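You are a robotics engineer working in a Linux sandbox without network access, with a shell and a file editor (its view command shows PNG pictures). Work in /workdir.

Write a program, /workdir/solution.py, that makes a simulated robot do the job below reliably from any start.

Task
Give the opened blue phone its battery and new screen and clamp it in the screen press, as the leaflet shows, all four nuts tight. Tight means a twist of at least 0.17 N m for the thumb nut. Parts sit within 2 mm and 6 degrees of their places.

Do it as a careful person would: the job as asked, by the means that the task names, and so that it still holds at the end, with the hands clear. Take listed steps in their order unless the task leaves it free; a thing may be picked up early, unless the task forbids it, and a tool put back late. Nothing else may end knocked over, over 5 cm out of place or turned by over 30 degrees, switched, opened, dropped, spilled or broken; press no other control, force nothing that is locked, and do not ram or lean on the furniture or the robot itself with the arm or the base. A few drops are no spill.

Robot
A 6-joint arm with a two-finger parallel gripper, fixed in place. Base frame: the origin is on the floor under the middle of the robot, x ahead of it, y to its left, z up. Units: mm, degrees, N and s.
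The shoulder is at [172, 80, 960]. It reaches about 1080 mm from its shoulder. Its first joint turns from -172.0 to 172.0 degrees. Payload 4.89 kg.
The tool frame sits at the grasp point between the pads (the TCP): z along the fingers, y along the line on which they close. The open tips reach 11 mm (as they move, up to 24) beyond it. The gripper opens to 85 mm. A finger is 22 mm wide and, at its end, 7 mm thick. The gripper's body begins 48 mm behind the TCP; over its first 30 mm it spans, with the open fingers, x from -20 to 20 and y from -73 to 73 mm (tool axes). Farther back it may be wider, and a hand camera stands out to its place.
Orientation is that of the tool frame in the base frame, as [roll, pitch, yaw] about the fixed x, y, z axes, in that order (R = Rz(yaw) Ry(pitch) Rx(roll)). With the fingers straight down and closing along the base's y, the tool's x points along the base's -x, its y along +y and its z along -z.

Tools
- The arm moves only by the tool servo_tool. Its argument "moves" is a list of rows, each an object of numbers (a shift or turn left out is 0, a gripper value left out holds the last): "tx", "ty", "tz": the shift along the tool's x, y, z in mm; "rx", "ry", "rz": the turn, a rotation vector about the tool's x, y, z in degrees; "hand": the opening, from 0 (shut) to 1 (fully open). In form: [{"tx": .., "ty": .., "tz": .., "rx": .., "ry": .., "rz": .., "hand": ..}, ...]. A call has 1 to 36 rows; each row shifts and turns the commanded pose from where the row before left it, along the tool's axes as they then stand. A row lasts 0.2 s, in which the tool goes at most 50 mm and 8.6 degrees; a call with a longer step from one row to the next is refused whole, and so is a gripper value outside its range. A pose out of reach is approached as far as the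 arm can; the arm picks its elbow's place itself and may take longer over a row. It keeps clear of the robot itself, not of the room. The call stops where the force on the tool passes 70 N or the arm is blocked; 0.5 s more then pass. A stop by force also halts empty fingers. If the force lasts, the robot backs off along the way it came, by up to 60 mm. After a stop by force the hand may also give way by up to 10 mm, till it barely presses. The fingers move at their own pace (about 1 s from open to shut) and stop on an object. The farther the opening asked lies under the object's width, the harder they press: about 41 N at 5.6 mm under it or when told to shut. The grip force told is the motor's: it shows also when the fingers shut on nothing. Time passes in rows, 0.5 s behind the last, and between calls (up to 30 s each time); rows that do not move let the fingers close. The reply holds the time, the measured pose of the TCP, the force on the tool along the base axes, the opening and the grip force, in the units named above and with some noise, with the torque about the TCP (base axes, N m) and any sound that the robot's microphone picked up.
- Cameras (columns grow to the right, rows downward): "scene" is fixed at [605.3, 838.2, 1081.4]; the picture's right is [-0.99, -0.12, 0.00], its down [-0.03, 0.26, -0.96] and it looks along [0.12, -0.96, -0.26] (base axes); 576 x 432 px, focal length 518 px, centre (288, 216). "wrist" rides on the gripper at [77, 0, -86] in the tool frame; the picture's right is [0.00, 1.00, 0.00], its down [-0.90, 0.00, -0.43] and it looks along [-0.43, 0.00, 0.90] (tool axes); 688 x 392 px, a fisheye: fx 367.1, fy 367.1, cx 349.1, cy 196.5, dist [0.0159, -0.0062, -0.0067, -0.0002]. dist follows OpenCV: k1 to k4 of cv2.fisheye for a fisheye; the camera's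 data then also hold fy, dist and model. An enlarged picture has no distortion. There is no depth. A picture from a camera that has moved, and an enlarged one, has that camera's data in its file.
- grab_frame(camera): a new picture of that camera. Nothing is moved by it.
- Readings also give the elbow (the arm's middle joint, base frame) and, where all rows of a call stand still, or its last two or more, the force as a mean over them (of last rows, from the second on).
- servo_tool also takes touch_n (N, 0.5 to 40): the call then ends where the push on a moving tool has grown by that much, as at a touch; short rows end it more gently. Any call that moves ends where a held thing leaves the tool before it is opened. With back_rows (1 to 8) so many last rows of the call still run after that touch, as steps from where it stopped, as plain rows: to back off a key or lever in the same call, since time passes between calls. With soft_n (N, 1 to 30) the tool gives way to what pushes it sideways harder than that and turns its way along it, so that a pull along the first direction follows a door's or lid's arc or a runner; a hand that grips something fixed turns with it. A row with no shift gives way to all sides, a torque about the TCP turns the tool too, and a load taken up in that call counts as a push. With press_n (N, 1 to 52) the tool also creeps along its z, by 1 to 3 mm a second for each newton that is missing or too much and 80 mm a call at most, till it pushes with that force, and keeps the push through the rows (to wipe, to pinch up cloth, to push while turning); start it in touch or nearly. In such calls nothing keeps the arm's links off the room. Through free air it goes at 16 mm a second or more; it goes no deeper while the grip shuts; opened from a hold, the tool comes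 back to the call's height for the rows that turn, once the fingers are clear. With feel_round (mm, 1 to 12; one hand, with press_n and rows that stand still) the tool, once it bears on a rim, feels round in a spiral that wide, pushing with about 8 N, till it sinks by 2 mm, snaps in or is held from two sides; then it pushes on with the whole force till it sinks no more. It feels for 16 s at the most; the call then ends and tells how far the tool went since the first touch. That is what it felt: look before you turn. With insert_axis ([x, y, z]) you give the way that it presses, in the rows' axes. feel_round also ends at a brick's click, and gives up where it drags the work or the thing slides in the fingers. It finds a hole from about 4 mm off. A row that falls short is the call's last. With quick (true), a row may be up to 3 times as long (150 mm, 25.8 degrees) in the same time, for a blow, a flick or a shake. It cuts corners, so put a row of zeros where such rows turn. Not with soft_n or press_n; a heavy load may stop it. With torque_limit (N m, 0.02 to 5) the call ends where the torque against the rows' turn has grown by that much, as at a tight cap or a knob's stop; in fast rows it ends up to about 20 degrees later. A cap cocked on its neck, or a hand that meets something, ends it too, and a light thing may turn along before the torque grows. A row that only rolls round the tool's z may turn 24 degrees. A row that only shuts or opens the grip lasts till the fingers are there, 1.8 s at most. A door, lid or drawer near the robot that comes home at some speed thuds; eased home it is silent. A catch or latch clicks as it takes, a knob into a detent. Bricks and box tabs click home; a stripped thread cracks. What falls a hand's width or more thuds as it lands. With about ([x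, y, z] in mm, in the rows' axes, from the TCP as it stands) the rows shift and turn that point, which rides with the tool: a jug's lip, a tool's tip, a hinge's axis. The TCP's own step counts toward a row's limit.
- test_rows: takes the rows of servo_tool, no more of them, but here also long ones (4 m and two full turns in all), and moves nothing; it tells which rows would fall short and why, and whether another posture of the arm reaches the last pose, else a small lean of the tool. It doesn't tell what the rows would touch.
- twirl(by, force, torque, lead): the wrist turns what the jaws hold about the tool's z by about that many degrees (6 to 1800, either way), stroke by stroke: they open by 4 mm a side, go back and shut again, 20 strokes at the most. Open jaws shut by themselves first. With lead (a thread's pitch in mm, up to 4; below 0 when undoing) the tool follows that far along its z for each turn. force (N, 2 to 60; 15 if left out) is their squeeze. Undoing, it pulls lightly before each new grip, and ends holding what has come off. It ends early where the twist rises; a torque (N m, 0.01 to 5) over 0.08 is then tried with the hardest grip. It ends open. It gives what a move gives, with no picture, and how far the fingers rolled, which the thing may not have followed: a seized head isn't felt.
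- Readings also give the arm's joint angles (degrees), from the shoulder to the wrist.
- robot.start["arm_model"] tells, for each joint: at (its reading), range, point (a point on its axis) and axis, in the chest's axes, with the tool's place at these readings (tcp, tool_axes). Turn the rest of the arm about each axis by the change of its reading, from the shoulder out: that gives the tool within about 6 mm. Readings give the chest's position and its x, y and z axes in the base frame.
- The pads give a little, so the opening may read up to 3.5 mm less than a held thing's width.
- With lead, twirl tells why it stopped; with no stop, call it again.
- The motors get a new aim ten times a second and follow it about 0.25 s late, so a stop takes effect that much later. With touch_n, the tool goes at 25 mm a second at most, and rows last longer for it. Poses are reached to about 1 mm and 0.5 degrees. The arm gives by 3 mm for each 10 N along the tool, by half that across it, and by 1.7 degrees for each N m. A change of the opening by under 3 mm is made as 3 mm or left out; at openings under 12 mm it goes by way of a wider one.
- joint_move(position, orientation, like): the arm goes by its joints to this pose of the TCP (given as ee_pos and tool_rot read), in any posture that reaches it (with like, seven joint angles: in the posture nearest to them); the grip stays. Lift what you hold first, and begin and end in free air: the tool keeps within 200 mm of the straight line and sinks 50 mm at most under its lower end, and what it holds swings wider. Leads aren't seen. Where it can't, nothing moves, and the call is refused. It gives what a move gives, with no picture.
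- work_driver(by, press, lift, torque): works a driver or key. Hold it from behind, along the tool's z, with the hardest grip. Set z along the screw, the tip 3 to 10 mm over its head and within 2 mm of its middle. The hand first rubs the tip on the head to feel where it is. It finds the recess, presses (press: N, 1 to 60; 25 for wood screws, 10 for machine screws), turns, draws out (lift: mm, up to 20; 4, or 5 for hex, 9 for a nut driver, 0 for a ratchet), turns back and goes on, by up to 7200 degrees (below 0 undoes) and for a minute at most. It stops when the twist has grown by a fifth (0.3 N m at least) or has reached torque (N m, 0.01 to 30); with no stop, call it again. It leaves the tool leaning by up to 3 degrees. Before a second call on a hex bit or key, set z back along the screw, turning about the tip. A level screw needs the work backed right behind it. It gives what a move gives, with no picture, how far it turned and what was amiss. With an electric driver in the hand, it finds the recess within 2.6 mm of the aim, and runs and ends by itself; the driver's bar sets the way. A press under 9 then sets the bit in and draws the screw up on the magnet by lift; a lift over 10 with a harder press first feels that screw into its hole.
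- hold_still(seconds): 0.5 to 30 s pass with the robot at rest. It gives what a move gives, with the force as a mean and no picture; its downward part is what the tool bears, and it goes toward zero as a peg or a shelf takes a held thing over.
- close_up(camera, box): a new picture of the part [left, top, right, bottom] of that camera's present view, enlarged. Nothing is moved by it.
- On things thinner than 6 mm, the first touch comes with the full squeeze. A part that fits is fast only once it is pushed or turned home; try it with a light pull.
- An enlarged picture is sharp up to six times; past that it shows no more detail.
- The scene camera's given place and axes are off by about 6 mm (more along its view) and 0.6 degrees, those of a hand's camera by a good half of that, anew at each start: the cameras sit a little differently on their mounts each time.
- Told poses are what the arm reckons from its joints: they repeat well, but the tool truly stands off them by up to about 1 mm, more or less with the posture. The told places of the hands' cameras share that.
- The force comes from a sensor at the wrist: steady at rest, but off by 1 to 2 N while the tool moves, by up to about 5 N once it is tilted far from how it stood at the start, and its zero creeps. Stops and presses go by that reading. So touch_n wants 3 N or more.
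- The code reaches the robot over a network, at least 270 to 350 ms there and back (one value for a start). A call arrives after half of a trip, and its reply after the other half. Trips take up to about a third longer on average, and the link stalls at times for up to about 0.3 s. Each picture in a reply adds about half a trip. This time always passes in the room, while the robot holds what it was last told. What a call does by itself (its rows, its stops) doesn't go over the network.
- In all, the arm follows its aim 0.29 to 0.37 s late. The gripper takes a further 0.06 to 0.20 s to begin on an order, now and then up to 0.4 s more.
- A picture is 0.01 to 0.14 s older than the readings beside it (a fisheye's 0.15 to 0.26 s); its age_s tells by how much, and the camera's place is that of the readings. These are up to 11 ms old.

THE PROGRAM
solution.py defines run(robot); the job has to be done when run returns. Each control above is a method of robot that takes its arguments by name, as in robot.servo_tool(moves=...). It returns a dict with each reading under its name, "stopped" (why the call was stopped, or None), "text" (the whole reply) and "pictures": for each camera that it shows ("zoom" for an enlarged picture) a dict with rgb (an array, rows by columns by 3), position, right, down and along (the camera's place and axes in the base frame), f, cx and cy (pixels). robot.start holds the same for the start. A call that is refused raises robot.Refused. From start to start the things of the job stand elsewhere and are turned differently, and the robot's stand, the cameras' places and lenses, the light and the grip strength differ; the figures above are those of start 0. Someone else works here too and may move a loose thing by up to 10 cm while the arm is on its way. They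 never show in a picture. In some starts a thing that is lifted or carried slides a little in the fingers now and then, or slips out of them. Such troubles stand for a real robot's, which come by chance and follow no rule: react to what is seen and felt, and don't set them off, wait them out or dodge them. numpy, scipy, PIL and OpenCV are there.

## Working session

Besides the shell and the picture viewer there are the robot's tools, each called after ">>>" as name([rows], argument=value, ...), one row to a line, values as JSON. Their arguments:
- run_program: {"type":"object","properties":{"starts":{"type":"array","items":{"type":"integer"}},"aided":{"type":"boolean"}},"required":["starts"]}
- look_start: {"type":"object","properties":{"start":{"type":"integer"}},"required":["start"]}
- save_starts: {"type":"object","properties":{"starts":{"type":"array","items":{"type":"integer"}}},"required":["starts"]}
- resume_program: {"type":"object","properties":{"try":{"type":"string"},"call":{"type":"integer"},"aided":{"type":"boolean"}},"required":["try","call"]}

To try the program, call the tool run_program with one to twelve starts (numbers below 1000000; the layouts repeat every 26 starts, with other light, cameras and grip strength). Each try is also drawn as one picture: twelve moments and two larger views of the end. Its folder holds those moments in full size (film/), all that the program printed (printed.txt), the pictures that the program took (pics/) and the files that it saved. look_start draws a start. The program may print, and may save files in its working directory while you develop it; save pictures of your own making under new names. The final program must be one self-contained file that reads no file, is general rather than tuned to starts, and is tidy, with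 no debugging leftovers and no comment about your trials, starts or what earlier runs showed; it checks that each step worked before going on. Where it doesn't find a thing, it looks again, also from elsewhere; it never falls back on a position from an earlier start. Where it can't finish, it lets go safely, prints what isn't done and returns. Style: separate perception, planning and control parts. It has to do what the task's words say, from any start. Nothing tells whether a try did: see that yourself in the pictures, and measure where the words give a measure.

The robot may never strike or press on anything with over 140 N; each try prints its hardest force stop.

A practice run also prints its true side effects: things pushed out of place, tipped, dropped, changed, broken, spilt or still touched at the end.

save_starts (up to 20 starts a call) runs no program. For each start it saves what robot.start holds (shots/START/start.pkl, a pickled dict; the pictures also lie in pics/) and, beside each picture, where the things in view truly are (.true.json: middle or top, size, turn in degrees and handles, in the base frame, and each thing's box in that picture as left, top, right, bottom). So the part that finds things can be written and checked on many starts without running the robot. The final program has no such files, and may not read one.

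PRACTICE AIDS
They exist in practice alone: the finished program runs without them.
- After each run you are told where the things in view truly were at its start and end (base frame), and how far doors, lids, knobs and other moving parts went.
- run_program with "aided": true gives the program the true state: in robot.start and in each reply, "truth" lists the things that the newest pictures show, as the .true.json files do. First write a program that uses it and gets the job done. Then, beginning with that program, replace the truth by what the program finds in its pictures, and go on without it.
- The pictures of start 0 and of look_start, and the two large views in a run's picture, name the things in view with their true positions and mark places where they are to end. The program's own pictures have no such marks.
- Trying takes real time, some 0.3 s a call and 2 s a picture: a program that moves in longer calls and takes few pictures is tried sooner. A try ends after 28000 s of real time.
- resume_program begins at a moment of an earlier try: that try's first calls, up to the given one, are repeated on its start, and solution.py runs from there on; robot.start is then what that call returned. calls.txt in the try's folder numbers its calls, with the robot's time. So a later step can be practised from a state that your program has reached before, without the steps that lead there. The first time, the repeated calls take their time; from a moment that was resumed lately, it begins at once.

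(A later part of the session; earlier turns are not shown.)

```bash
cd /workdir; ls; wc -l src/*.py dev/*.py; cat src/0*.py src/1_geometry.py src/2_catalogue.py 2>/dev/null
```

```text
__pycache__
build.sh
dev
pics
runs
shots
solution.py
src
start0
  147 src/1_geometry.py
  154 src/2_catalogue.py
  174 src/3_perception.py
  274 src/5_planning.py
  137 src/6_control.py
  314 src/7_job.py
   29 dev/aided.py
  157 dev/arm.py
   59 dev/base.py
    3 dev/const0.py
   44 dev/debug.py
    8 dev/digest.py
    3 dev/ed.py
   48 dev/geo.py
   22 dev/lab.py
   24 dev/layouts.py
   40 dev/meas.py
   26 dev/plantest.py
   21 dev/resume.py
   11 dev/show.py
   12 dev/tile.py
  134 dev/vis.py
   32 dev/x_nut.py
   19 dev/x_nut2.py
   17 dev/x_tight.py
 1909 total
"""Give the opened phone its battery and screen and clamp it in the screen press.

Sections: geometry, catalogue (the shapes of the parts and of the hand), perception,
planning, control, and the job itself.  Units are mm, degrees and N.
"""
import itertools
import math
from dataclasses import dataclass, replace

import cv2
import numpy as np
from scipy.ndimage import maximum_filter1d
from scipy.spatial.transform import Rotation

# ======================================================================================
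# Geometry
# ======================================================================================

UP = np.array([0.0, 0.0, 1.0])
FINGERS_DOWN = np.diag([-1.0, 1.0, -1.0])


def turn(rotvec):
    return Rotation.from_rotvec(np.radians(rotvec)).as_matrix()


def turn_of(matrix):
    return np.degrees(Rotation.from_matrix(matrix).as_rotvec())


def wrap(angle, period=360.0):
    return (angle + period / 2) % period - period / 2


def heading(angle):
    return np.array([math.cos(math.radians(angle)), math.sin(math.radians(angle)), 0.0])


def length(vector):
    return float(np.linalg.norm(vector))


class Pose:
    """A rigid motion: `a @ b` chains two, and calling one maps points."""

    def __init__(self, p=(0, 0, 0), R=None):
        self.p = np.array(p, float)
        self.R = np.eye(3) if R is None else np.array(R, float)

    @staticmethod
    def flat(x, y, z, yaw=0.0):
        return Pose((x, y, z), turn([0, 0, yaw]))

    def __matmul__(self, other):
        return Pose(self.p + self.R @ other.p, self.R @ other.R)

    def __call__(self, points):
        return np.asarray(points, float) @ self.R.T + self.p

    def inv(self):
        return Pose(-self.R.T @ self.p, self.R.T)

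    def moved(self, shift):
        return Pose(self.p + shift, self.R)

    def raised(self, rise):
        return self.moved(UP * rise)

    def nudged(self, step):
        """The pose after a shift step[:3] and a turn step[3:] in its own axes."""
        return self @ Pose(step[:3], turn(step[3:6]))

    @property
    def yaw(self):
        return math.degrees(math.atan2(self.R[1, 0], self.R[0, 0]))

    @property
    def tilt(self):
        return math.degrees(math.acos(min(1.0, abs(self.R[2, 2]))))


def hand_pose(p, spin, lean=(0, 0, 0)):
    """Fingers down, spun about the vertical, then leaned about the tool's own axes."""
    return Pose(p, turn([0, 0, spin]) @ FINGERS_DOWN @ turn(lean))


def spin_and_lean(pose):
    """The inverse of hand_pose."""
    down = pose.R.T @ -UP
    axis = np.cross(down, UP)
    lean = axis * math.degrees(math.atan2(length(axis), down[2])) / max(length(axis), 1e-12)
    return Pose(R=pose.R @ turn(-lean) @ FINGERS_DOWN).yaw, lean


class Boxes:
    """A set of oriented boxes that stands for solid things."""

    def __init__(self, centres, axes, halves):
        self.centres, self.axes, self.halves = centres, axes, halves

    @staticmethod
    def of(*spans):
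        """Each span is (x from, x to, y from, y to, z from, z to)."""
        s = np.array(spans, float).reshape(-1, 3, 2)
        return Boxes(s.mean(2), np.tile(np.eye(3), (len(s), 1, 1)), np.ptp(s, axis=2) / 2)

    def __add__(self, other):
        return Boxes(np.r_[self.centres, other.centres], np.r_[self.axes, other.axes],
                     np.r_[self.halves, other.halves])

    def at(self, pose):
        return Boxes(pose(self.centres), pose.R @ self.axes, self.halves)

    def grown(self, margin):
        return Boxes(self.centres, self.axes, self.halves + margin)

    def corners(self):
        signs = np.array(list(itertools.product((-1, 1), repeat=3)))
        offsets = np.einsum("nij,nkj->nki", self.axes, self.halves[:, None] * signs)
        return (self.centres[:, None] + offsets).reshape(-1, 3)

    def gap(self, other, enough=20.0):
        """The least clearance between the two sets (separating axes); negative if they overlap."""
        apart = other.centres[None] - self.centres[:, None]
        radii = [np.linalg.norm(boxes.halves, axis=1) for boxes in (self, other)]
        i, j = np.nonzero(np.linalg.norm(apart, axis=2) < radii[0][:, None] + radii[1] + enough)
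        if not len(i):
            return enough
        a, b = self.axes[i].transpose(0, 2, 1), other.axes[j].transpose(0, 2, 1)
        axes = np.concatenate([a, b, np.cross(a[:, :, None], b[:, None]).reshape(-1, 9, 3)], 1)
        size = np.linalg.norm(axes, axis=2)
        gaps = (np.abs(axes @ apart[i, j][..., None]) - np.abs(axes @ self.axes[i]) @ self.halves[i][..., None]
                - np.abs(axes @ other.axes[j]) @ other.halves[j][..., None])[..., 0]
        return min(enough, float(np.where(size > 1e-3, gaps / (size + 1e-12), -np.inf).max(1).min()))

    def hide(self, points, eye):
        """Which of the points have a box between them and the eye."""
        rays = eye - points
        start = np.einsum("pnj,nji->pni", points[:, None] - self.centres, self.axes)
        slope = np.einsum("pj,nji->pni", rays, self.axes) + 1e-12
        near, far = (-self.halves - start) / slope, (self.halves - start) / slope
        enter = np.maximum(np.minimum(near, far).max(2), 1.0 / np.linalg.norm(rays, axis=1)[:, None])
        return (enter < np.minimum(np.maximum(near, far).min(2), 1.0)).any(1)


NOTHING = Boxes.of()


# ======================================================================================
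# Catalogue.  A part's frame lies in its top face; y runs along it, away from the port end.
# ======================================================================================

# An edge is a row of samples: x, y, z, direction (3), half length, role.
CREST, MARK = 0, 1


def line(a, b, z, role=MARK):
    a, b = np.array([*a, z], float), np.array([*b, z], float)
    return segment(a, b, role)


def segment(a, b, role=MARK):
    a, b = np.array(a, float), np.array(b, float)
    n = max(2, int(length(b - a) / 2))
    points = a + (b - a) * (np.arange(n)[:, None] + 0.5) / n
    return np.c_[points, np.tile([*(b - a) / length(b - a), length(b - a) / n / 2, role], (n, 1))]


def rect(x0, x1, y0, y1, z, corner=1.0):
    """The four sides, anticlockwise, without their rounded corners."""
    k = corner
    return np.vstack([line((x0 + k, y0), (x1 - k, y0), z), line((x1, y0 + k), (x1, y1 - k), z),
                      line((x1 - k, y1), (x0 + k, y1), z), line((x0, y1 - k), (x0, y0 + k), z)])


def ring(radius, z, centre=(0, 0), n=16):
    t = np.arange(n) * 2 * np.pi / n
    return np.c_[centre[0] + radius * np.cos(t), centre[1] + radius * np.sin(t), np.full(n, z),
                 -np.sin(t), np.cos(t), np.tile([0, radius / 12, MARK], (n, 1))]


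def walled(outline, depth):
    """The crest and the foot of the wall under an anticlockwise outline."""
    crest, foot = outline.copy(), outline.copy()
    crest[:, 7] = CREST
    foot[:, 2] = -depth
    return np.vstack([crest, foot])


def area(x0, x1, y0, y1, z=0.0, nx=3, ny=3):
    return np.array([(x, y, z) for x in np.linspace(x0, x1, nx) for y in np.linspace(y0, y1, ny)])


@dataclass(eq=False)
class Kind:
    name: str
    solid: Boxes
    edges: np.ndarray
    height: float
    width: float = 0.0       # between the fingers
    bite: float = 0.0        # how far the fingertips go below the top face
    period: float = 360.0    # it looks the same after this turn; 0 for a round thing
    clarity: float = 0.9     # the share of its edges that a good picture shows
    perch: float = 0.0       # how high above the mat it is laid out


def slab(name, half_x, half_y, height, bevel, corner, marks=(), **rest):
    outline = walled(rect(-half_x, half_x, -half_y, half_y, -bevel, corner), height - bevel)
    return Kind(name, Boxes.of((-half_x, half_x, -half_y, half_y, -height, 0)),
                np.vstack([outline, *marks]), height, 2 * half_x, **rest)


STUDS = [(45, 32), (-45, -32), (-45, 32), (45, -32)]
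PINS = [(x, y) for x in (-18, 18) for y in (-69.6, 69.6)]
STUD_TOP, PIN_TOP = 53.0, 12.0

BASE = slab("press base", 62, 92, 14, 0.5, 8,
            [rect(-35.1, 35.1, -90, -80, 0), *(ring(2.1, STUD_TOP, c) for c in STUDS),
             *(ring(2.0, PIN_TOP, c) for c in PINS)])
BASE.solid += Boxes.of(*((x - 2.6, x + 2.6, y - 2.6, y + 2.6, 0, top - 0.5)
                         for posts, top in ((STUDS, STUD_TOP), (PINS, PIN_TOP)) for x, y in posts))

STOP = Kind("end stop",
            Boxes.of((-8, 5.5, -35, 35, -30, 0), (-8, 8, -35, 35, -30, -2.6),
                     (8, 17.1, -35, -30, -30, 0), (8, 17.1, 30, 35, -30, 0)),
            np.vstack([walled(np.vstack([line((-8, 34), (-8, -34), 0), line((-7, -35), (16, -35), 0),
                                         line((16, 35), (-7, 35), 0), line((8, -28), (8, 28), -2.6),
                                         line((17.1, -34.5), (17.1, -31.5), 0),
                                         line((17.1, 31.5), (17.1, 34.5), 0)]), 30),
                       ring(3.6, 0, (0, 18)), ring(3.6, 0, (0, -18))]),
            height=30, width=16, bite=16)
THICK_PAD = slab("thick pad", 29, 61, 8, 0.5, 6, bite=6, period=180)
TOP_PAD = slab("top pad", 29, 61, 8, 0.5, 6, bite=6, period=180)
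PLATE = slab("press plate", 29, 61, 8, 0.7, 6, bite=6, period=180)
PHONE = slab("opened phone", 29, 61, 8, 0.3, 7,
             [rect(-24, 24, 27, 55, -1.45), rect(-20.3, 0, 29.7, 45.3, -1.45),
              rect(-22, 22, -56.7, -47.6, -1.45), ring(4.3, -1.45, (15, 48))], bite=6)
PHONE.solid = Boxes.of((-29, 29, -61, 61, -8, -1.5))
BATTERY = slab("flat battery", 18, 33, 4, 0.2, 3, [rect(-17, 17, 23, 32, 0)], bite=2.8, perch=12)
SCREEN = slab("new screen", 27, 59, 2.5, 0.2, 6,
              [rect(-23.6, 23.6, -42.8, 45, 0), rect(-6.1, 6.1, 50.6, 52.4, 0, 0.5)[[0, 1, 2, 3, 4]]],
              bite=2.0, perch=12)
BAR = slab("clamp bar", 8, 56, 10, 0.5, 2, [ring(3.8, 0, (0, 45)), ring(3.8, 0, (0, -45))], bite=8, period=180)
NUT = Kind("thumb nut",
           sum((Boxes.of((-11.1, 11.1, -4.6, 4.6, -14, 0)).at(Pose.flat(0, 0, 0, a)) for a in (0, 45, 90, 135)), NOTHING),
           np.vstack([walled(ring(12, -0.3, n=36), 14), ring(4, 0)]), height=14, width=24, bite=10, period=0, clarity=0.75)


@dataclass
class Step:
    """One entry of the leaflet: a part and its seat in the frame of the base, or of the phone."""
    kind: Kind
    seat: Pose
    lead_in: float          # how far above the seat it first meets what guides it
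    ledge: float = None     # for a seat in the phone: the height of the face on which the fingertips would land


LEAFLET = [
    Step(STOP, Pose.flat(0, -69.6, 30, 90), PIN_TOP),
    Step(STOP, Pose.flat(0, 69.6, 30, -90), PIN_TOP),
    Step(THICK_PAD, Pose.flat(0, 0, 8), 30),
    Step(PHONE, Pose.flat(0, 0, 16), 22),
    Step(BATTERY, Pose.flat(0, -10, -2), 4.5, ledge=-1.5),
    Step(SCREEN, Pose.flat(0, 0, 1), 15.5, ledge=0.0),
    Step(TOP_PAD, Pose.flat(0, 0, 25), 13),
    Step(PLATE, Pose.flat(0, 0, 33), 5),
    Step(BAR, Pose.flat(0, 32, 43, 90), 20),
    Step(BAR, Pose.flat(0, -32, 43, 90), 20),
    *(Step(NUT, Pose.flat(x, y, 57), 10) for x, y in STUDS),
]
THREAD_PITCH = 1.0
THREAD_START = 6.2      # how far above its seat a nut meets the thread
NUT_TORQUE = 0.25       # N m; with a margin over the 0.17 that is asked

FULL_OPENING = 85.0
CAMERA_BODY = Boxes.of((60, 101, -15, 15, -122, -84))


def tip_reach(opening):
    """How far the fingertips stand beyond the TCP."""
    return float(np.interp(opening, (0, 16.3, 24.3, 36.5, 46.4, 58.5, 70.3, 85),
                           (23.7, 24.2, 23.7, 23.0, 21.4, 19.1, 16.2, 11.0)))


def hand_solid(opening):
    """The gripper without its camera, in the tool frame."""
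    tip, y = tip_reach(opening), opening / 2
    finger = [(-11, 11, y, y + 7.5, tip - 38, tip), (-8, 8, y + 7.5, y + 12, tip - 38, tip - 6.5),
              (-8, 8, y + 12, y + 14.5, tip - 38, tip - 10),
              (-19, 19, y - 1, y + 34, tip - 55, tip - 37), (-19, 19, y / 2, 73, -92, tip - 55)]
    mirrored = [(x0, x1, -y1, -y0, z0, z1) for x0, x1, y0, y1, z0, z1 in finger]
    return Boxes.of(*finger, *mirrored, (-16, 16, -22, 22, -106, -50), (-56, 40, -42, 42, -200, -88))


def finger_edges(opening):
    """The edges of the pads' inner faces, in the tool frame."""
    tip = tip_reach(opening)
    return np.vstack([segment((x0, y, tip - z0), (x1, y, tip - z1))
                      for y in (-opening / 2, opening / 2)
                      for x0, z0, x1, z1 in ((-7, 0, 7, 0), (11, 5, 11, 24), (-11, 5, -11, 24))])
```

```bash
cd /workdir; cat src/3_perception.py
```

```text
# ======================================================================================
# Perception
# ======================================================================================

DIRECTIONS = 12
LYING = np.array([3, 3, 1.5, 0, 0, 3.0])   # how free a part is that lies flat: shifts, then turns


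class View:
    """A picture of the wrist camera, with the hand's pose and opening when it was taken."""

    def __init__(self, picture, tool, opening, mount):
        self.rgb = np.ascontiguousarray(picture["rgb"])
        self.log = cv2.GaussianBlur(np.log(self.rgb.astype(np.float32) + 20), (0, 0), 0.8)
        self.f, self.dist = picture["f"], picture.get("dist")
        self.centre = np.array([picture["cx"], picture["cy"]])
        self.tool, self.opening, self.mount = tool, opening, mount

    @property
    def camera(self):
        return self.tool @ self.mount

    def pixels(self, points):
        """Where points in the camera's own frame appear."""
        radius = np.hypot(points[..., 0], points[..., 1]) + 1e-9
        if self.dist is None:
            scale = 1 / np.maximum(points[..., 2], 1e-3)
        else:
            angle = np.arctan2(radius, points[..., 2])
            scale = angle * np.polyval([*self.dist[::-1], 1], angle * angle) / radius
        return self.centre + self.f * points[..., :2] * scale[..., None] - 0.5

    def project(self, points):
        return self.pixels(self.camera.inv()(points))

    def contains(self, uv):
        return ((uv > 2) & (uv < np.array(self.rgb.shape[1::-1]) - 3)).all(-1)

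    def sample(self, uv):
        uv = uv.astype(np.float32)
        return cv2.remap(self.log, uv[..., 0], uv[..., 1], cv2.INTER_LINEAR, borderMode=cv2.BORDER_REPLICATE)

    def shows(self, points, others):
        """Which points are in the picture and hidden neither by the hand nor by the others."""
        screens = (hand_solid(self.opening).at(self.tool) + others).grown([0.7, 0.7, 0])
        return self.contains(self.project(points)) & ~screens.hide(points, self.camera.p)


def visible_edges(view, kind, pose, others):
    edges = kind.edges
    eye = pose.inv()(view.camera.p)
    rays = eye - edges[:, :3]
    wall_shown = (np.cross(edges[:, 3:6], UP) * rays).sum(1) / rays[:, 2]
    sliver = (edges[:, 7] == CREST) & (wall_shown > 0) & (wall_shown < 0.12)
    behind = kind.solid.grown([-0.15, -0.15, -0.8]).hide(edges[:, :3], eye)
    return edges[~sliver & ~behind & view.shows(pose(edges[:, :3]), others)]


def in_picture(view, edges, pose):
    """The pixels, half-length vectors and normals of edges whose frame has this pose in the camera's."""
    uv = view.pixels(pose(edges[:, :3]))
    along = view.pixels(pose(edges[:, :3] + edges[:, 3:6] * edges[:, 6:7])) - uv
    return uv, along, along[:, ::-1] * [-1, 1] / np.linalg.norm(along, axis=1)[:, None]


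def edge_maps(log):
    """For each direction of the normal, how clearly an edge runs through each pixel (0 to 1)."""
    gx, gy = (cv2.Sobel(log, cv2.CV_32F, *order, scale=0.25) for order in ((1, 0), (0, 1)))
    xx, xy, yy = (gx * gx).sum(2), (gx * gy).sum(2), (gy * gy).sum(2)
    angles = np.arange(DIRECTIONS) * np.pi / DIRECTIONS
    across = np.sqrt(np.abs([math.cos(a) ** 2 * xx + math.sin(2 * a) * xy + math.sin(a) ** 2 * yy for a in angles]))
    strength = np.maximum(across - 1.2 * np.roll(across, DIRECTIONS // 2, 0), 0)
    return strength / (strength + 0.1)


def direction_of(normals):
    return np.rint(np.arctan2(normals[..., 1], normals[..., 0]) * DIRECTIONS / np.pi).astype(int) % DIRECTIONS


def sweep(view, edges, pose, spans, steps=8):
    """The pose on a grid within the spans (shifts, then turns) whose edges suit the picture best."""
    local = view.camera.inv() @ pose
    uv, _, normals = in_picture(view, edges, local)
    free = np.nonzero(spans)[0]
    flow = np.array([(view.pixels(local.nudged(np.eye(6)[k] * 0.1)(edges[:, :3])) - uv) * 10 for k in free])
    grid = np.array(list(itertools.product(np.linspace(-1, 1, 2 * steps + 1), repeat=len(free))))
    stride = max(np.linalg.norm(f, axis=1).mean() * spans[k] for f, k in zip(flow, free)) / steps
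    scale = min(1.0, 1.2 / stride)
    maps = edge_maps(cv2.resize(view.log, None, fx=scale, fy=scale, interpolation=cv2.INTER_AREA))
    moved = uv + np.tensordot(grid * spans[free], flow, 1)
    at = np.clip(((moved + 0.5) * scale).astype(int), 0, np.array(maps.shape[:0:-1]) - 1)
    scores = maps[direction_of(normals), at[..., 1], at[..., 0]].mean(1) - 0.01 * (grid ** 2).sum(1)
    step = np.zeros(6)
    step[free] = grid[scores.argmax()] * spans[free]
    return pose.nudged(step)


def match_edges(view, edges, pose, reach_mm):
    """For each sample the best picture edge within reach: its pixel, normal, clearness and px per mm."""
    uv, along, normals = in_picture(view, edges, pose)
    per_mm = view.f / np.linalg.norm(pose(edges[:, :3]), axis=1)
    reach = np.maximum(reach_mm * per_mm, 2.0)
    offsets = np.arange(-int(reach.max()) - 3, int(reach.max()) + 4)
    across = uv[:, None] + offsets[:, None] * normals[:, None]
    profile = np.mean([view.sample(across + k * along[:, None]) for k in (-1, -0.5, 0, 0.5, 1)], 0)
    slope = np.linalg.norm(profile[:, 2:] - profile[:, :-2], axis=2)
    before, here, after, offsets = slope[:, :-2], slope[:, 1:-1], slope[:, 2:], offsets[2:-2]
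    merit = (here >= before) * (here > after) * here / (here + 0.15) * np.exp(-1.4 * (offsets / reach[:, None]) ** 2)
    best = np.arange(len(uv)), merit.argmax(1)
    bend = np.minimum((before - 2 * here + after)[best], -1e-6)
    offset = offsets[best[1]] + np.clip(0.5 * (before - after)[best] / bend, -0.5, 0.5)
    clearness = (merit[best] > 0) * here[best] ** 2 / (here[best] ** 2 + 0.06 ** 2)
    return uv + offset[:, None] * normals, normals, clearness, per_mm


def register(sightings, place, sigma, reaches):
    """Fit numbers x, with prior spread sigma, so that the model edges fall on the pictures' edges.

    A sighting is a view with edges; place(x) gives each one's pose in its camera's frame.
    Returns x and the share of the edges that were found in place.
    """
    free, x = np.nonzero(sigma)[0], np.zeros(len(sigma))
    for reach in reaches:
        matches = [match_edges(view, edges, pose, reach) for (view, edges), pose in zip(sightings, place(x))]
        clearness, per_mm = (np.concatenate([m[k] for m in matches]) for k in (2, 3))

        def misses(values):
            return np.concatenate([((view.pixels(pose(edges[:, :3])) - m[0]) * m[1]).sum(1)
                                   for (view, edges), pose, m in zip(sightings, place(values), matches)])

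        first = miss = misses(x)
        jacobian = np.stack([(misses(x + np.eye(len(x))[k] * 0.01) - first) * 100 for k in free], 1)
        for _ in range(8):
            outlying = (miss / np.maximum(0.5 * reach * per_mm, 1.0)) ** 2
            weight = clearness / (1 + outlying) ** 2 / (1 + (0.6 * per_mm) ** 2)
            step = -np.linalg.solve(jacobian.T @ (jacobian * weight[:, None]) + np.diag(sigma[free] ** -2.0),
                                    jacobian.T @ (weight * first) + x[free] / sigma[free] ** 2)
            miss = first + jacobian @ step
        x[free] += step
    return x, float((clearness * np.exp(-0.5 * (miss / np.maximum(0.35 * per_mm, 0.8)) ** 2)).mean())


def fit(view, kind, pose, others, sigma=LYING, spans=None):
    """The pose near the given one at which a part suits the picture, and how well it does (0 to 1)."""
    sigma = np.array(sigma, float) * [1, 1, 1, 1, 1, kind.period > 0]
    edges = visible_edges(view, kind, pose, others)
    if spans is not None and len(edges) >= 12:
        pose = sweep(view, edges, pose, np.array(spans, float) * (sigma > 0))
        edges = visible_edges(view, kind, pose, others)
    if len(edges) < 12:
        return pose, 0.0
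    local = view.camera.inv() @ pose
    x, quality = register([(view, edges)], lambda x: [local.nudged(x)], sigma, (1.5, 1.0, 0.6, 0.6))
    return pose.nudged(x), quality


def calibrate(base_views, finger_views, base, mount, others):
    """Fit the camera's mount and the pose of the base together, from several sides of the base."""
    for reaches in ((8, 6, 4, 3, 2), (2, 1.5, 1, 0.6, 0.6)):
        for view in base_views + finger_views:
            view.mount = mount
        seen = [(view, visible_edges(view, BASE, base, others)) for view in base_views]
        seen = [(view, edges) for view, edges in seen if len(edges)]
        fingers = [(view, finger_edges(view.opening)) for view in finger_views if reaches[0] < 3]

        def place(x):
            to_camera = mount.nudged(x[6:]).inv()
            return [to_camera @ view.tool.inv() @ base.nudged(x) for view, _ in seen] + [to_camera] * len(fingers)

        x, quality = register(seen + fingers, place, np.array([5, 5, 5, 0, 0, 3, 4, 4, 6, 0.5, 0.5, 0.5]), reaches)
        base, mount = base.nudged(x), mount.nudged(x[6:])
    return base, mount, quality
```

```bash
cd /workdir; cat src/5_planning.py src/6_control.py
```

```text
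# ======================================================================================
# Planning
# ======================================================================================


@dataclass(eq=False)
class Thing:
    kind: Kind
    pose: Pose
    fitted: bool = False    # it has been put into the press

    @property
    def solid(self):
        return self.kind.solid.at(self.pose)


class Scene:
    """What is known of the bench."""

    def __init__(self, base):
        self.base = Thing(BASE, base, True)
        self.mat = base.p[2] - BASE.height
        self.things = [self.base]
        self.spread = self.base.solid.corners()[:, :2]    # points of the mat on which things have been seen
        self.taken = NOTHING    # room on the mat that is not free, though no part stands there

    def add(self, thing):
        self.things.append(thing)
        self.spread = np.r_[self.spread, thing.solid.corners()[:, :2]]
        if thing.kind.perch:
            self.taken += Boxes.of((-50, 50, -80, 80, -20, 0)).at(thing.pose)

    def solids(self, *but):
        return sum((thing.solid for thing in self.things if thing not in but), NOTHING)

    def loose(self, kind):
        return [thing for thing in self.things if thing.kind is kind and not thing.fitted]

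    def move_base(self, pose):
        """The base has been seen anew; what sits on it goes along."""
        shift = pose @ self.base.pose.inv()
        for thing in self.things:
            if thing.fitted:
                thing.pose = pose if thing is self.base else shift @ thing.pose

    def host(self, step):
        return next(t for t in self.things if t.fitted and t.kind is (BASE if step.ledge is None else PHONE))

    def seat(self, step):
        return self.host(step).pose @ step.seat

    def top(self, *but):
        return self.solids(*but).corners()[:, 2].max()

    @property
    def floor(self):
        return Boxes.of((-3000, 3000, -3000, 3000, self.mat - 200, self.mat - 4))


class Reach:
    """The arm's kinematics in closed form: which poses it can take."""

    ROLL_LIMIT = 172.5

    def __init__(self, start):
        model = start["arm_model"]
        points, axes = np.array(model["point"]) + start["chest position"], np.array(model["axis"])
        tcp = np.array(model["tcp"]) + start["chest position"]
        self.origin = points[0]
        self.span = sum(length(np.cross(points[b] - points[a], axes[1])) for a, b in ((1, 3), (3, 4)))
        self.hand = float((tcp - points[5]) @ axes[6])
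        centre = tcp - self.hand * axes[6]
        self.side = float((centre - self.origin) @ axes[1])
        self.wrist = float((points[5] - centre) @ axes[5])

    def solve(self, pose):
        """The first joint's angle, the arm's length to spare, and the last joint's angle."""
        z = pose.R[:, 2]
        centre = pose.p - self.hand * z - self.origin
        swing = math.degrees(math.atan2(centre[1], centre[0]) - math.asin(min(1, self.side / length(centre[:2]))))
        lift_axis = heading(swing + 90)
        wrist_axis = np.cross(lift_axis, z) / length(np.cross(lift_axis, z))
        spare = self.span - length(np.cross(centre + self.wrist * wrist_axis, lift_axis))
        roll = math.degrees(math.atan2(np.cross(wrist_axis, pose.R[:, 0]) @ z, wrist_axis @ pose.R[:, 0]))
        return swing, spare, roll

    def allows(self, pose, spare=4.0):
        _, left, roll = self.solve(pose)
        return left >= spare and abs(roll) <= self.ROLL_LIMIT

    def polar(self, point):
        x, y = point[:2] - self.origin[:2]
        return math.hypot(x, y), math.degrees(math.atan2(y, x))

    def point(self, radius, azimuth, z):
        return self.origin * [1, 1, 0] + radius * heading(azimuth) + z * UP

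    def within(self, pose, spare=3.0):
        """The pose, drawn towards the robot as far as it has to be."""
        inward = -heading(self.polar(pose.p)[1])
        for _ in range(5):
            pose = pose.moved(inward * max(0.0, spare - self.solve(pose)[1]))
        return pose

    def unwound(self, pose):
        """Spin and lean, the spin counted so that the last joint does not pass its stop."""
        swing, _, roll = self.solve(pose)
        spin, lean = spin_and_lean(pose)
        return swing - roll + wrap(spin - swing + roll), lean

    def path(self, start, goal, stride, swing=8.0):
        """Evenly spaced poses after start, up to goal."""
        (spin0, lean0), (spin1, lean1) = self.unwound(start), self.unwound(goal)
        turning = abs(spin1 - spin0) + length(lean1 - lean0)
        n = max(1, math.ceil(max(length(goal.p - start.p) / stride, turning / swing)))
        return [self.within(hand_pose(start.p + (goal.p - start.p) * t, spin0 + (spin1 - spin0) * t,
                                      lean0 + (lean1 - lean0) * t), 1.0) for t in np.arange(1, n + 1) / n]


@dataclass
class Grasp:
    tool: Pose       # in the part's frame
    width: float
    bite: float
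    cost: float
    slack: float = 8.0      # how much wider than the part the fingers come down
    aside: float = 0.0      # how far off centre they come down, along the closing line
    skew: float = 0.0       # how far off square they come down; shutting turns the part square

    def arrival(self, pose):
        """The hand's pose before it shuts on a part at this pose."""
        return pose @ Pose.flat(0, 0, 0, self.skew) @ self.tool @ Pose((0, self.aside, 0))

    @property
    def opening(self):
        return self.width + self.slack + 0.45 * abs(self.skew)


def grasps(kind, leans, offsets=(0.0,)):
    """The ways to take a part: from either end, leaning about the closing line, deep or by its top edges."""
    ways = [(spin, kind.width, kind.bite, 0.0) for spin in ((90, -90) if kind.period else range(0, 360, 15))]
    if kind is STOP:
        ways += [(spin, 70.0, kind.bite, 8.0) for spin in (0, 180)]
    elif kind.height == 8:
        ways += [(spin, kind.width, 3.0, 25.0) for spin in (90, -90)]
    for (spin, width, bite, cost), lean, offset in itertools.product(ways, leans, offsets):
        tool = hand_pose(offset * heading(spin), spin, (0, lean, 0))
        depth = tips_of(tool, width) + bite + (0.5 if lean else 0.0)
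        cost += abs(lean) + abs(offset) / 3 + 1.5 * max(0, -lean - 12)     # a backward lean lowers the camera
        yield Grasp(Pose(tool.p - tool.R[:, 2] * tip_reach(width) * [1, 1, 0] - UP * depth, tool.R), width, bite, cost)


def hand_clearance(tool, opening, obstacles):
    """How near the hand comes to the obstacles on its way down to this pose."""
    hand = hand_solid(opening).at(tool) + CAMERA_BODY.grown(5).at(tool)
    return min(hand.at(Pose(UP * rise)).gap(obstacles, 6.0) for rise in (0, 15))


def roomiest(grasp, pose, obstacles):
    """The grasp with the opening and the side step that suit the neighbours, and its clearance."""
    options = []
    for slack, aside in ((8, 0), (6, 0), (6, 1.5), (6, -1.5), (4, 0), (4, 0.8), (4, -0.8)):
        trial = replace(grasp, slack=slack, aside=aside)
        room = hand_clearance(trial.arrival(pose), trial.opening, obstacles)
        options.append((trial, min(room, slack / 2 - abs(aside))))
        if room >= 4:
            break
    return max(options, key=lambda option: option[1])


def alike(kind, pose):
    """The poses that cannot be told from this one."""
    return [pose @ Pose.flat(0, 0, 0, yaw) for yaw in np.arange(0, 360, kind.period or 30)]


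def tips_of(tool, opening):
    """The height of the lowest point of the fingertips."""
    return tool([0, 0, tip_reach(opening)])[2] - 8.0 * abs(tool.R[2, 0])


def letting_go(scene, step, tool, width):
    """The hand's pose for a seat; over a seat in the phone it has to stay higher, and the part falls the rest."""
    if step.ledge is None:
        return tool
    return tool.raised(max(0.0, scene.host(step).pose.p[2] + step.ledge + 0.5 - tips_of(tool, width)))


def can_deliver(scene, reach, thing, end, width):
    return (reach.allows(end) and reach.allows(end.raised(25), 2.0)
            and hand_clearance(end, width + 4, scene.solids(thing) + scene.floor) > 0)


def plan_transfer(scene, reach, thing, origin, goals, choices, step=None):
    """The best grasp among the choices, and the goal, for taking a thing to one of the goals; or None."""
    options = []
    for grasp in choices:
        roll = reach.solve(origin @ grasp.tool)[2]
        grasp = replace(grasp, skew=math.copysign(max(0.0, abs(roll) - reach.ROLL_LIMIT + 1), roll))
        start = grasp.arrival(origin)
        if reach.allows(start, 6.0) and reach.allows(start.raised(25)):
            grasp, room = roomiest(grasp, origin, scene.solids(thing) + scene.floor)
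            cost = grasp.cost + 12 * max(0.0, 2.5 - room) ** 2 + abs(roll) / 60 + abs(grasp.skew)
            if room > -1:
                options += [(cost + extra + abs(reach.solve(goal @ grasp.tool)[2]) / 60, grasp, goal)
                            for goal, extra in goals]
    for _, grasp, goal in sorted(options, key=lambda option: option[0]):
        end = letting_go(scene, step, goal @ grasp.tool, grasp.width) if step else goal @ grasp.tool
        if can_deliver(scene, reach, thing, end, grasp.width):
            return grasp, goal
    return None


def plan_fitting(scene, reach, thing, step, origin=None):
    """A grasp that takes the thing straight to its seat; leaning only if the seat is too far for an upright hand."""
    kind, seat = thing.kind, scene.seat(step)
    offsets = (0, -12, 12) if kind.width > 50 else (0,)
    upright = reach.solve(hand_pose(seat.p + UP * 40, 0))[1] > 3
    choices = grasps(kind, (0,) if upright or kind is NUT else range(-16, 17, 4), offsets)
    goals = [(pose, 0.0) for pose in alike(kind, seat)]
    return plan_transfer(scene, reach, thing, origin or thing.pose, goals, choices, step)


def plan_parking(scene, reach, thing, step):
    """A grasp, leaning if need be, that takes the thing to a free place within easy reach."""
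    offsets = (0, -22, 22) if thing.kind.period and thing.kind is not STOP else (0,)
    choices = grasps(thing.kind, range(-40, 41, 4), offsets)
    places = (place for place in itertools.islice(parking_places(scene, reach, thing), 150)
              if plan_fitting(scene, reach, thing, step, place[0]))
    return plan_transfer(scene, reach, thing, thing.pose, list(itertools.islice(places, 12)), choices)


def parking_places(scene, reach, thing):
    """Free poses on the mat within easy reach, among the other things, each with a cost."""
    kind = thing.kind
    obstacles = scene.solids(thing) + scene.taken
    hull = cv2.convexHull(scene.spread.astype(np.float32))
    room = kind.solid.grown([24, 12 if kind.period else 24, 0])
    _, azimuth = reach.polar(thing.pose.p)
    places = []
    for radius, swing in itertools.product(range(600, 890, 20), np.arange(-50, 50, 1.5)):
        p = reach.point(radius, azimuth + swing, scene.mat + kind.height)
        if cv2.pointPolygonTest(hull, (p[0], p[1]), True) > 25:
            places += [(length(p - thing.pose.p) / 15 + abs(twist) / 8, Pose.flat(*p, thing.pose.yaw + swing + twist))
                       for twist in ((0, -35, 35, -70, 70) if kind.period else (0,))]
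    return ((pose, cost) for cost, pose in sorted(places, key=lambda place: place[0])
            if room.at(pose).gap(obstacles, 1.0) > 0)


def plan_hooking(scene, reach, thing):
    """A path for the shut fingertips that swings one end of a long, far thing towards the robot; or None."""
    _, azimuth = reach.polar(thing.pose.p)
    half = np.abs(thing.kind.solid.corners()).max(0)
    outward = math.copysign(1, thing.pose.R[:, 0] @ heading(azimuth))
    others = scene.solids(thing)
    options = []
    for end, lean, spin in itertools.product((-1, 1), range(-16, 49, 4), (0, 170, 190)):
        R = hand_pose(UP, azimuth + spin, (0, lean, 0)).R
        for behind in range(4, 40):
            tips = thing.pose([outward * (half[0] + behind), end * 0.7 * half[1], -0.55 * thing.kind.height])
            start = Pose(tips + UP * 8.0 * abs(R[2, 0]) - R[:, 2] * tip_reach(0), R)
            if hand_clearance(start, 0, thing.solid) > 1.5:
                break
        if reach.allows(start, 6.0) and hand_clearance(start, 0, others + scene.floor) > 1:
            pivot = thing.pose([0, -end * 0.5 * half[1], 0])
            swings = [Pose(pivot) @ Pose.flat(0, 0, 0, end * outward * a) @ Pose(-pivot) for a in range(0, 71, 5)]
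            path = [Pose(swing(start.p), R) for swing in swings]
            blocked = sum(thing.solid.at(swing).gap(others) < 2 or hand_clearance(pose, 0, others) < 2
                          for swing, pose in zip(swings[::2], path[::2]))
            if all(reach.allows(pose) for pose in path):
                nearer = end * thing.pose.R[:, 1] @ heading(azimuth)
                options.append((abs(lean) + 15 * blocked + 60 * nearer, path, swings[-3] @ thing.pose))
    return min(options, key=lambda option: option[0])[1:] if options else None


# ======================================================================================
# Control
# ======================================================================================


class Trouble(Exception):
    """A step did not go as planned."""


class Arm:
    """Moves the hand to poses in the base frame, by rows relative to its commanded pose."""

    def __init__(self, robot):
        self.robot = robot
        self.reach = Reach(robot.start)
        self.note(robot.start)
        self.aim = self.pose
        self.holding = None     # the width of what is in the fingers

    def note(self, reply):
        self.pose = Pose(reply["ee_pos"], Rotation.from_euler("xyz", reply["tool_rot"], degrees=True).as_matrix())
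        self.opening, self.squeeze = reply["grip_width"], reply["gripper_force"]
        self.force = np.array(reply["contact_force"])
        self.reply = reply
        return reply

    def follow(self, poses, rest=1, opening=None, **options):
        """Run through the poses; returns why the arm stopped short, or None."""
        poses = poses + poses[-1:] * rest
        for first in range(0, len(poses), 36):
            rows = []
            for pose in poses[first:first + 36]:
                step, self.aim = self.aim.inv() @ pose, pose
                rows.append(dict(zip(("tx", "ty", "tz", "rx", "ry", "rz"), map(float, [*step.p, *turn_of(step.R)]))))
            if opening is not None:
                rows[0]["hand"] = min(1.0, opening / FULL_OPENING)
            reply = self.note(self.robot.servo_tool(moves=rows, **options))
            stopped = reply["stopped"] or ("out of reach" if "out of reach" in reply["text"] else None)
            if stopped:
                self.aim = self.pose
                break
        if self.holding and not self.has(self.holding):
            self.holding = None
            raise Trouble("the part slipped out of the fingers")
        if not stopped and length(self.force) < 5:
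            off = self.aim.inv() @ self.pose
            self.aim = self.aim.nudged((0.3 if length(off.p) < 1.2 else 0.7) * np.r_[off.p, turn_of(off.R)])
        return stopped

    def route(self, goals, stride):
        stops = [self.aim, *goals]
        return [pose for a, b in zip(stops, stops[1:]) for pose in self.reach.path(a, b, stride)]

    def move(self, *goals, opening=None):
        """Go through free air by way of the goals."""
        stopped = self.follow(self.route(goals, 30.0 if self.holding else 45.0), opening=opening)
        if stopped:
            raise Trouble(f"the arm stopped on its way ({stopped})")

    def travel(self, goal, height, opening=None):
        """Rise to the height, cross over, and come down to the goal."""
        goal = self.reach.within(goal)
        ends = [self.reach.within(pose.raised(max(0.0, height - pose.p[2]))) for pose in (self.aim, goal)]
        (spin0, lean0), (spin1, lean1) = (self.reach.unwound(pose) for pose in ends)
        if length(lean1 - lean0) > 8 and not self.holding:
            ends[1:1] = [self.reach.within(hand_pose(pose.p, spin)) for pose, spin in zip(ends, (spin0, spin1))]
        if opening is not None and self.aim.p[2] < height - 5:
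            self.move(ends.pop(0))
        self.move(*ends, goal, opening=opening)

    def settle(self, goal, shift, twist):
        """Come to the goal within these errors; as small steps are ignored, each try begins by backing off."""
        for _ in range(12):
            off = goal.inv() @ self.pose
            if (np.abs(off.p) <= shift).all() and abs(turn_of(off.R)[2]) <= twist or length(self.force) > 6:
                return
            self.move(goal.raised(2.5), goal.raised(2.5), goal)

    def feel_along(self, goals, force):
        """Go gently by way of the goals; returns whether something was met."""
        return self.follow(self.route(goals, 2.5), rest=0, touch_n=force) is not None

    def roll(self, angle, end, **options):
        """Turn about the tool's own axis, clockwise from above, while the TCP goes to `end`."""
        n = max(1, math.ceil(abs(angle) / 22))
        spin, start = spin_and_lean(self.aim)[0], self.aim.p
        return self.follow([hand_pose(start + (end - start) * k / n, spin - angle * k / n) for k in range(1, n + 1)],
                           rest=0, **options)

    def jaws(self, opening):
        self.holding = None
        self.note(self.robot.servo_tool(moves=[{"hand": float(np.clip(opening / FULL_OPENING, 0, 1))}]))

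    def grip(self, width):
        """Shut on a thing of this width; returns whether it is between the fingers."""
        self.jaws(width - 5.6)
        self.holding = width if self.has(width) else None
        return self.has(width)

    def has(self, width):
        return self.squeeze > 6 and width - 4 < self.opening < width + 1.5

    def twirl(self, **options):
        reply = self.note(self.robot.twirl(**options))
        self.aim, self.holding = self.pose, None
        return reply


class Eye:
    """The wrist camera."""

    def __init__(self, arm):
        self.arm = arm
        self.lens = arm.robot.start["pictures"]["wrist"]
        told = arm.pose.inv() @ Pose(self.lens["position"], self.axes(self.lens))
        self.told_turn, self.mount = told.R, told

    @staticmethod
    def axes(picture):
        return Rotation.from_matrix(np.column_stack([picture[k] for k in ("right", "down", "along")])).as_matrix()

    def view(self, picture):
        tool = Pose(self.arm.pose.p, self.axes(picture) @ self.told_turn.T)
        return View(picture, tool, self.arm.opening, self.mount)

    def look(self, points=None, margin=8):
        """A whole picture, or an enlarged one of the part of it that holds the points."""
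        if points is None:
            return self.view(self.arm.robot.grab_frame(camera="wrist")["pictures"]["wrist"])
        size = np.array(self.lens["rgb"].shape[1::-1])
        uv = np.clip(View(self.lens, self.arm.pose, 0, self.mount).project(points), 0, size)
        half = np.maximum(np.ptp(uv, axis=0) / 2 + margin, 58)
        middle = (uv.min(0) + uv.max(0)) / 2
        box = np.clip([middle - half, middle + half], 0, size).astype(int)
        return self.view(self.arm.robot.close_up(camera="wrist", box=box.ravel().tolist())["pictures"]["zoom"])
```

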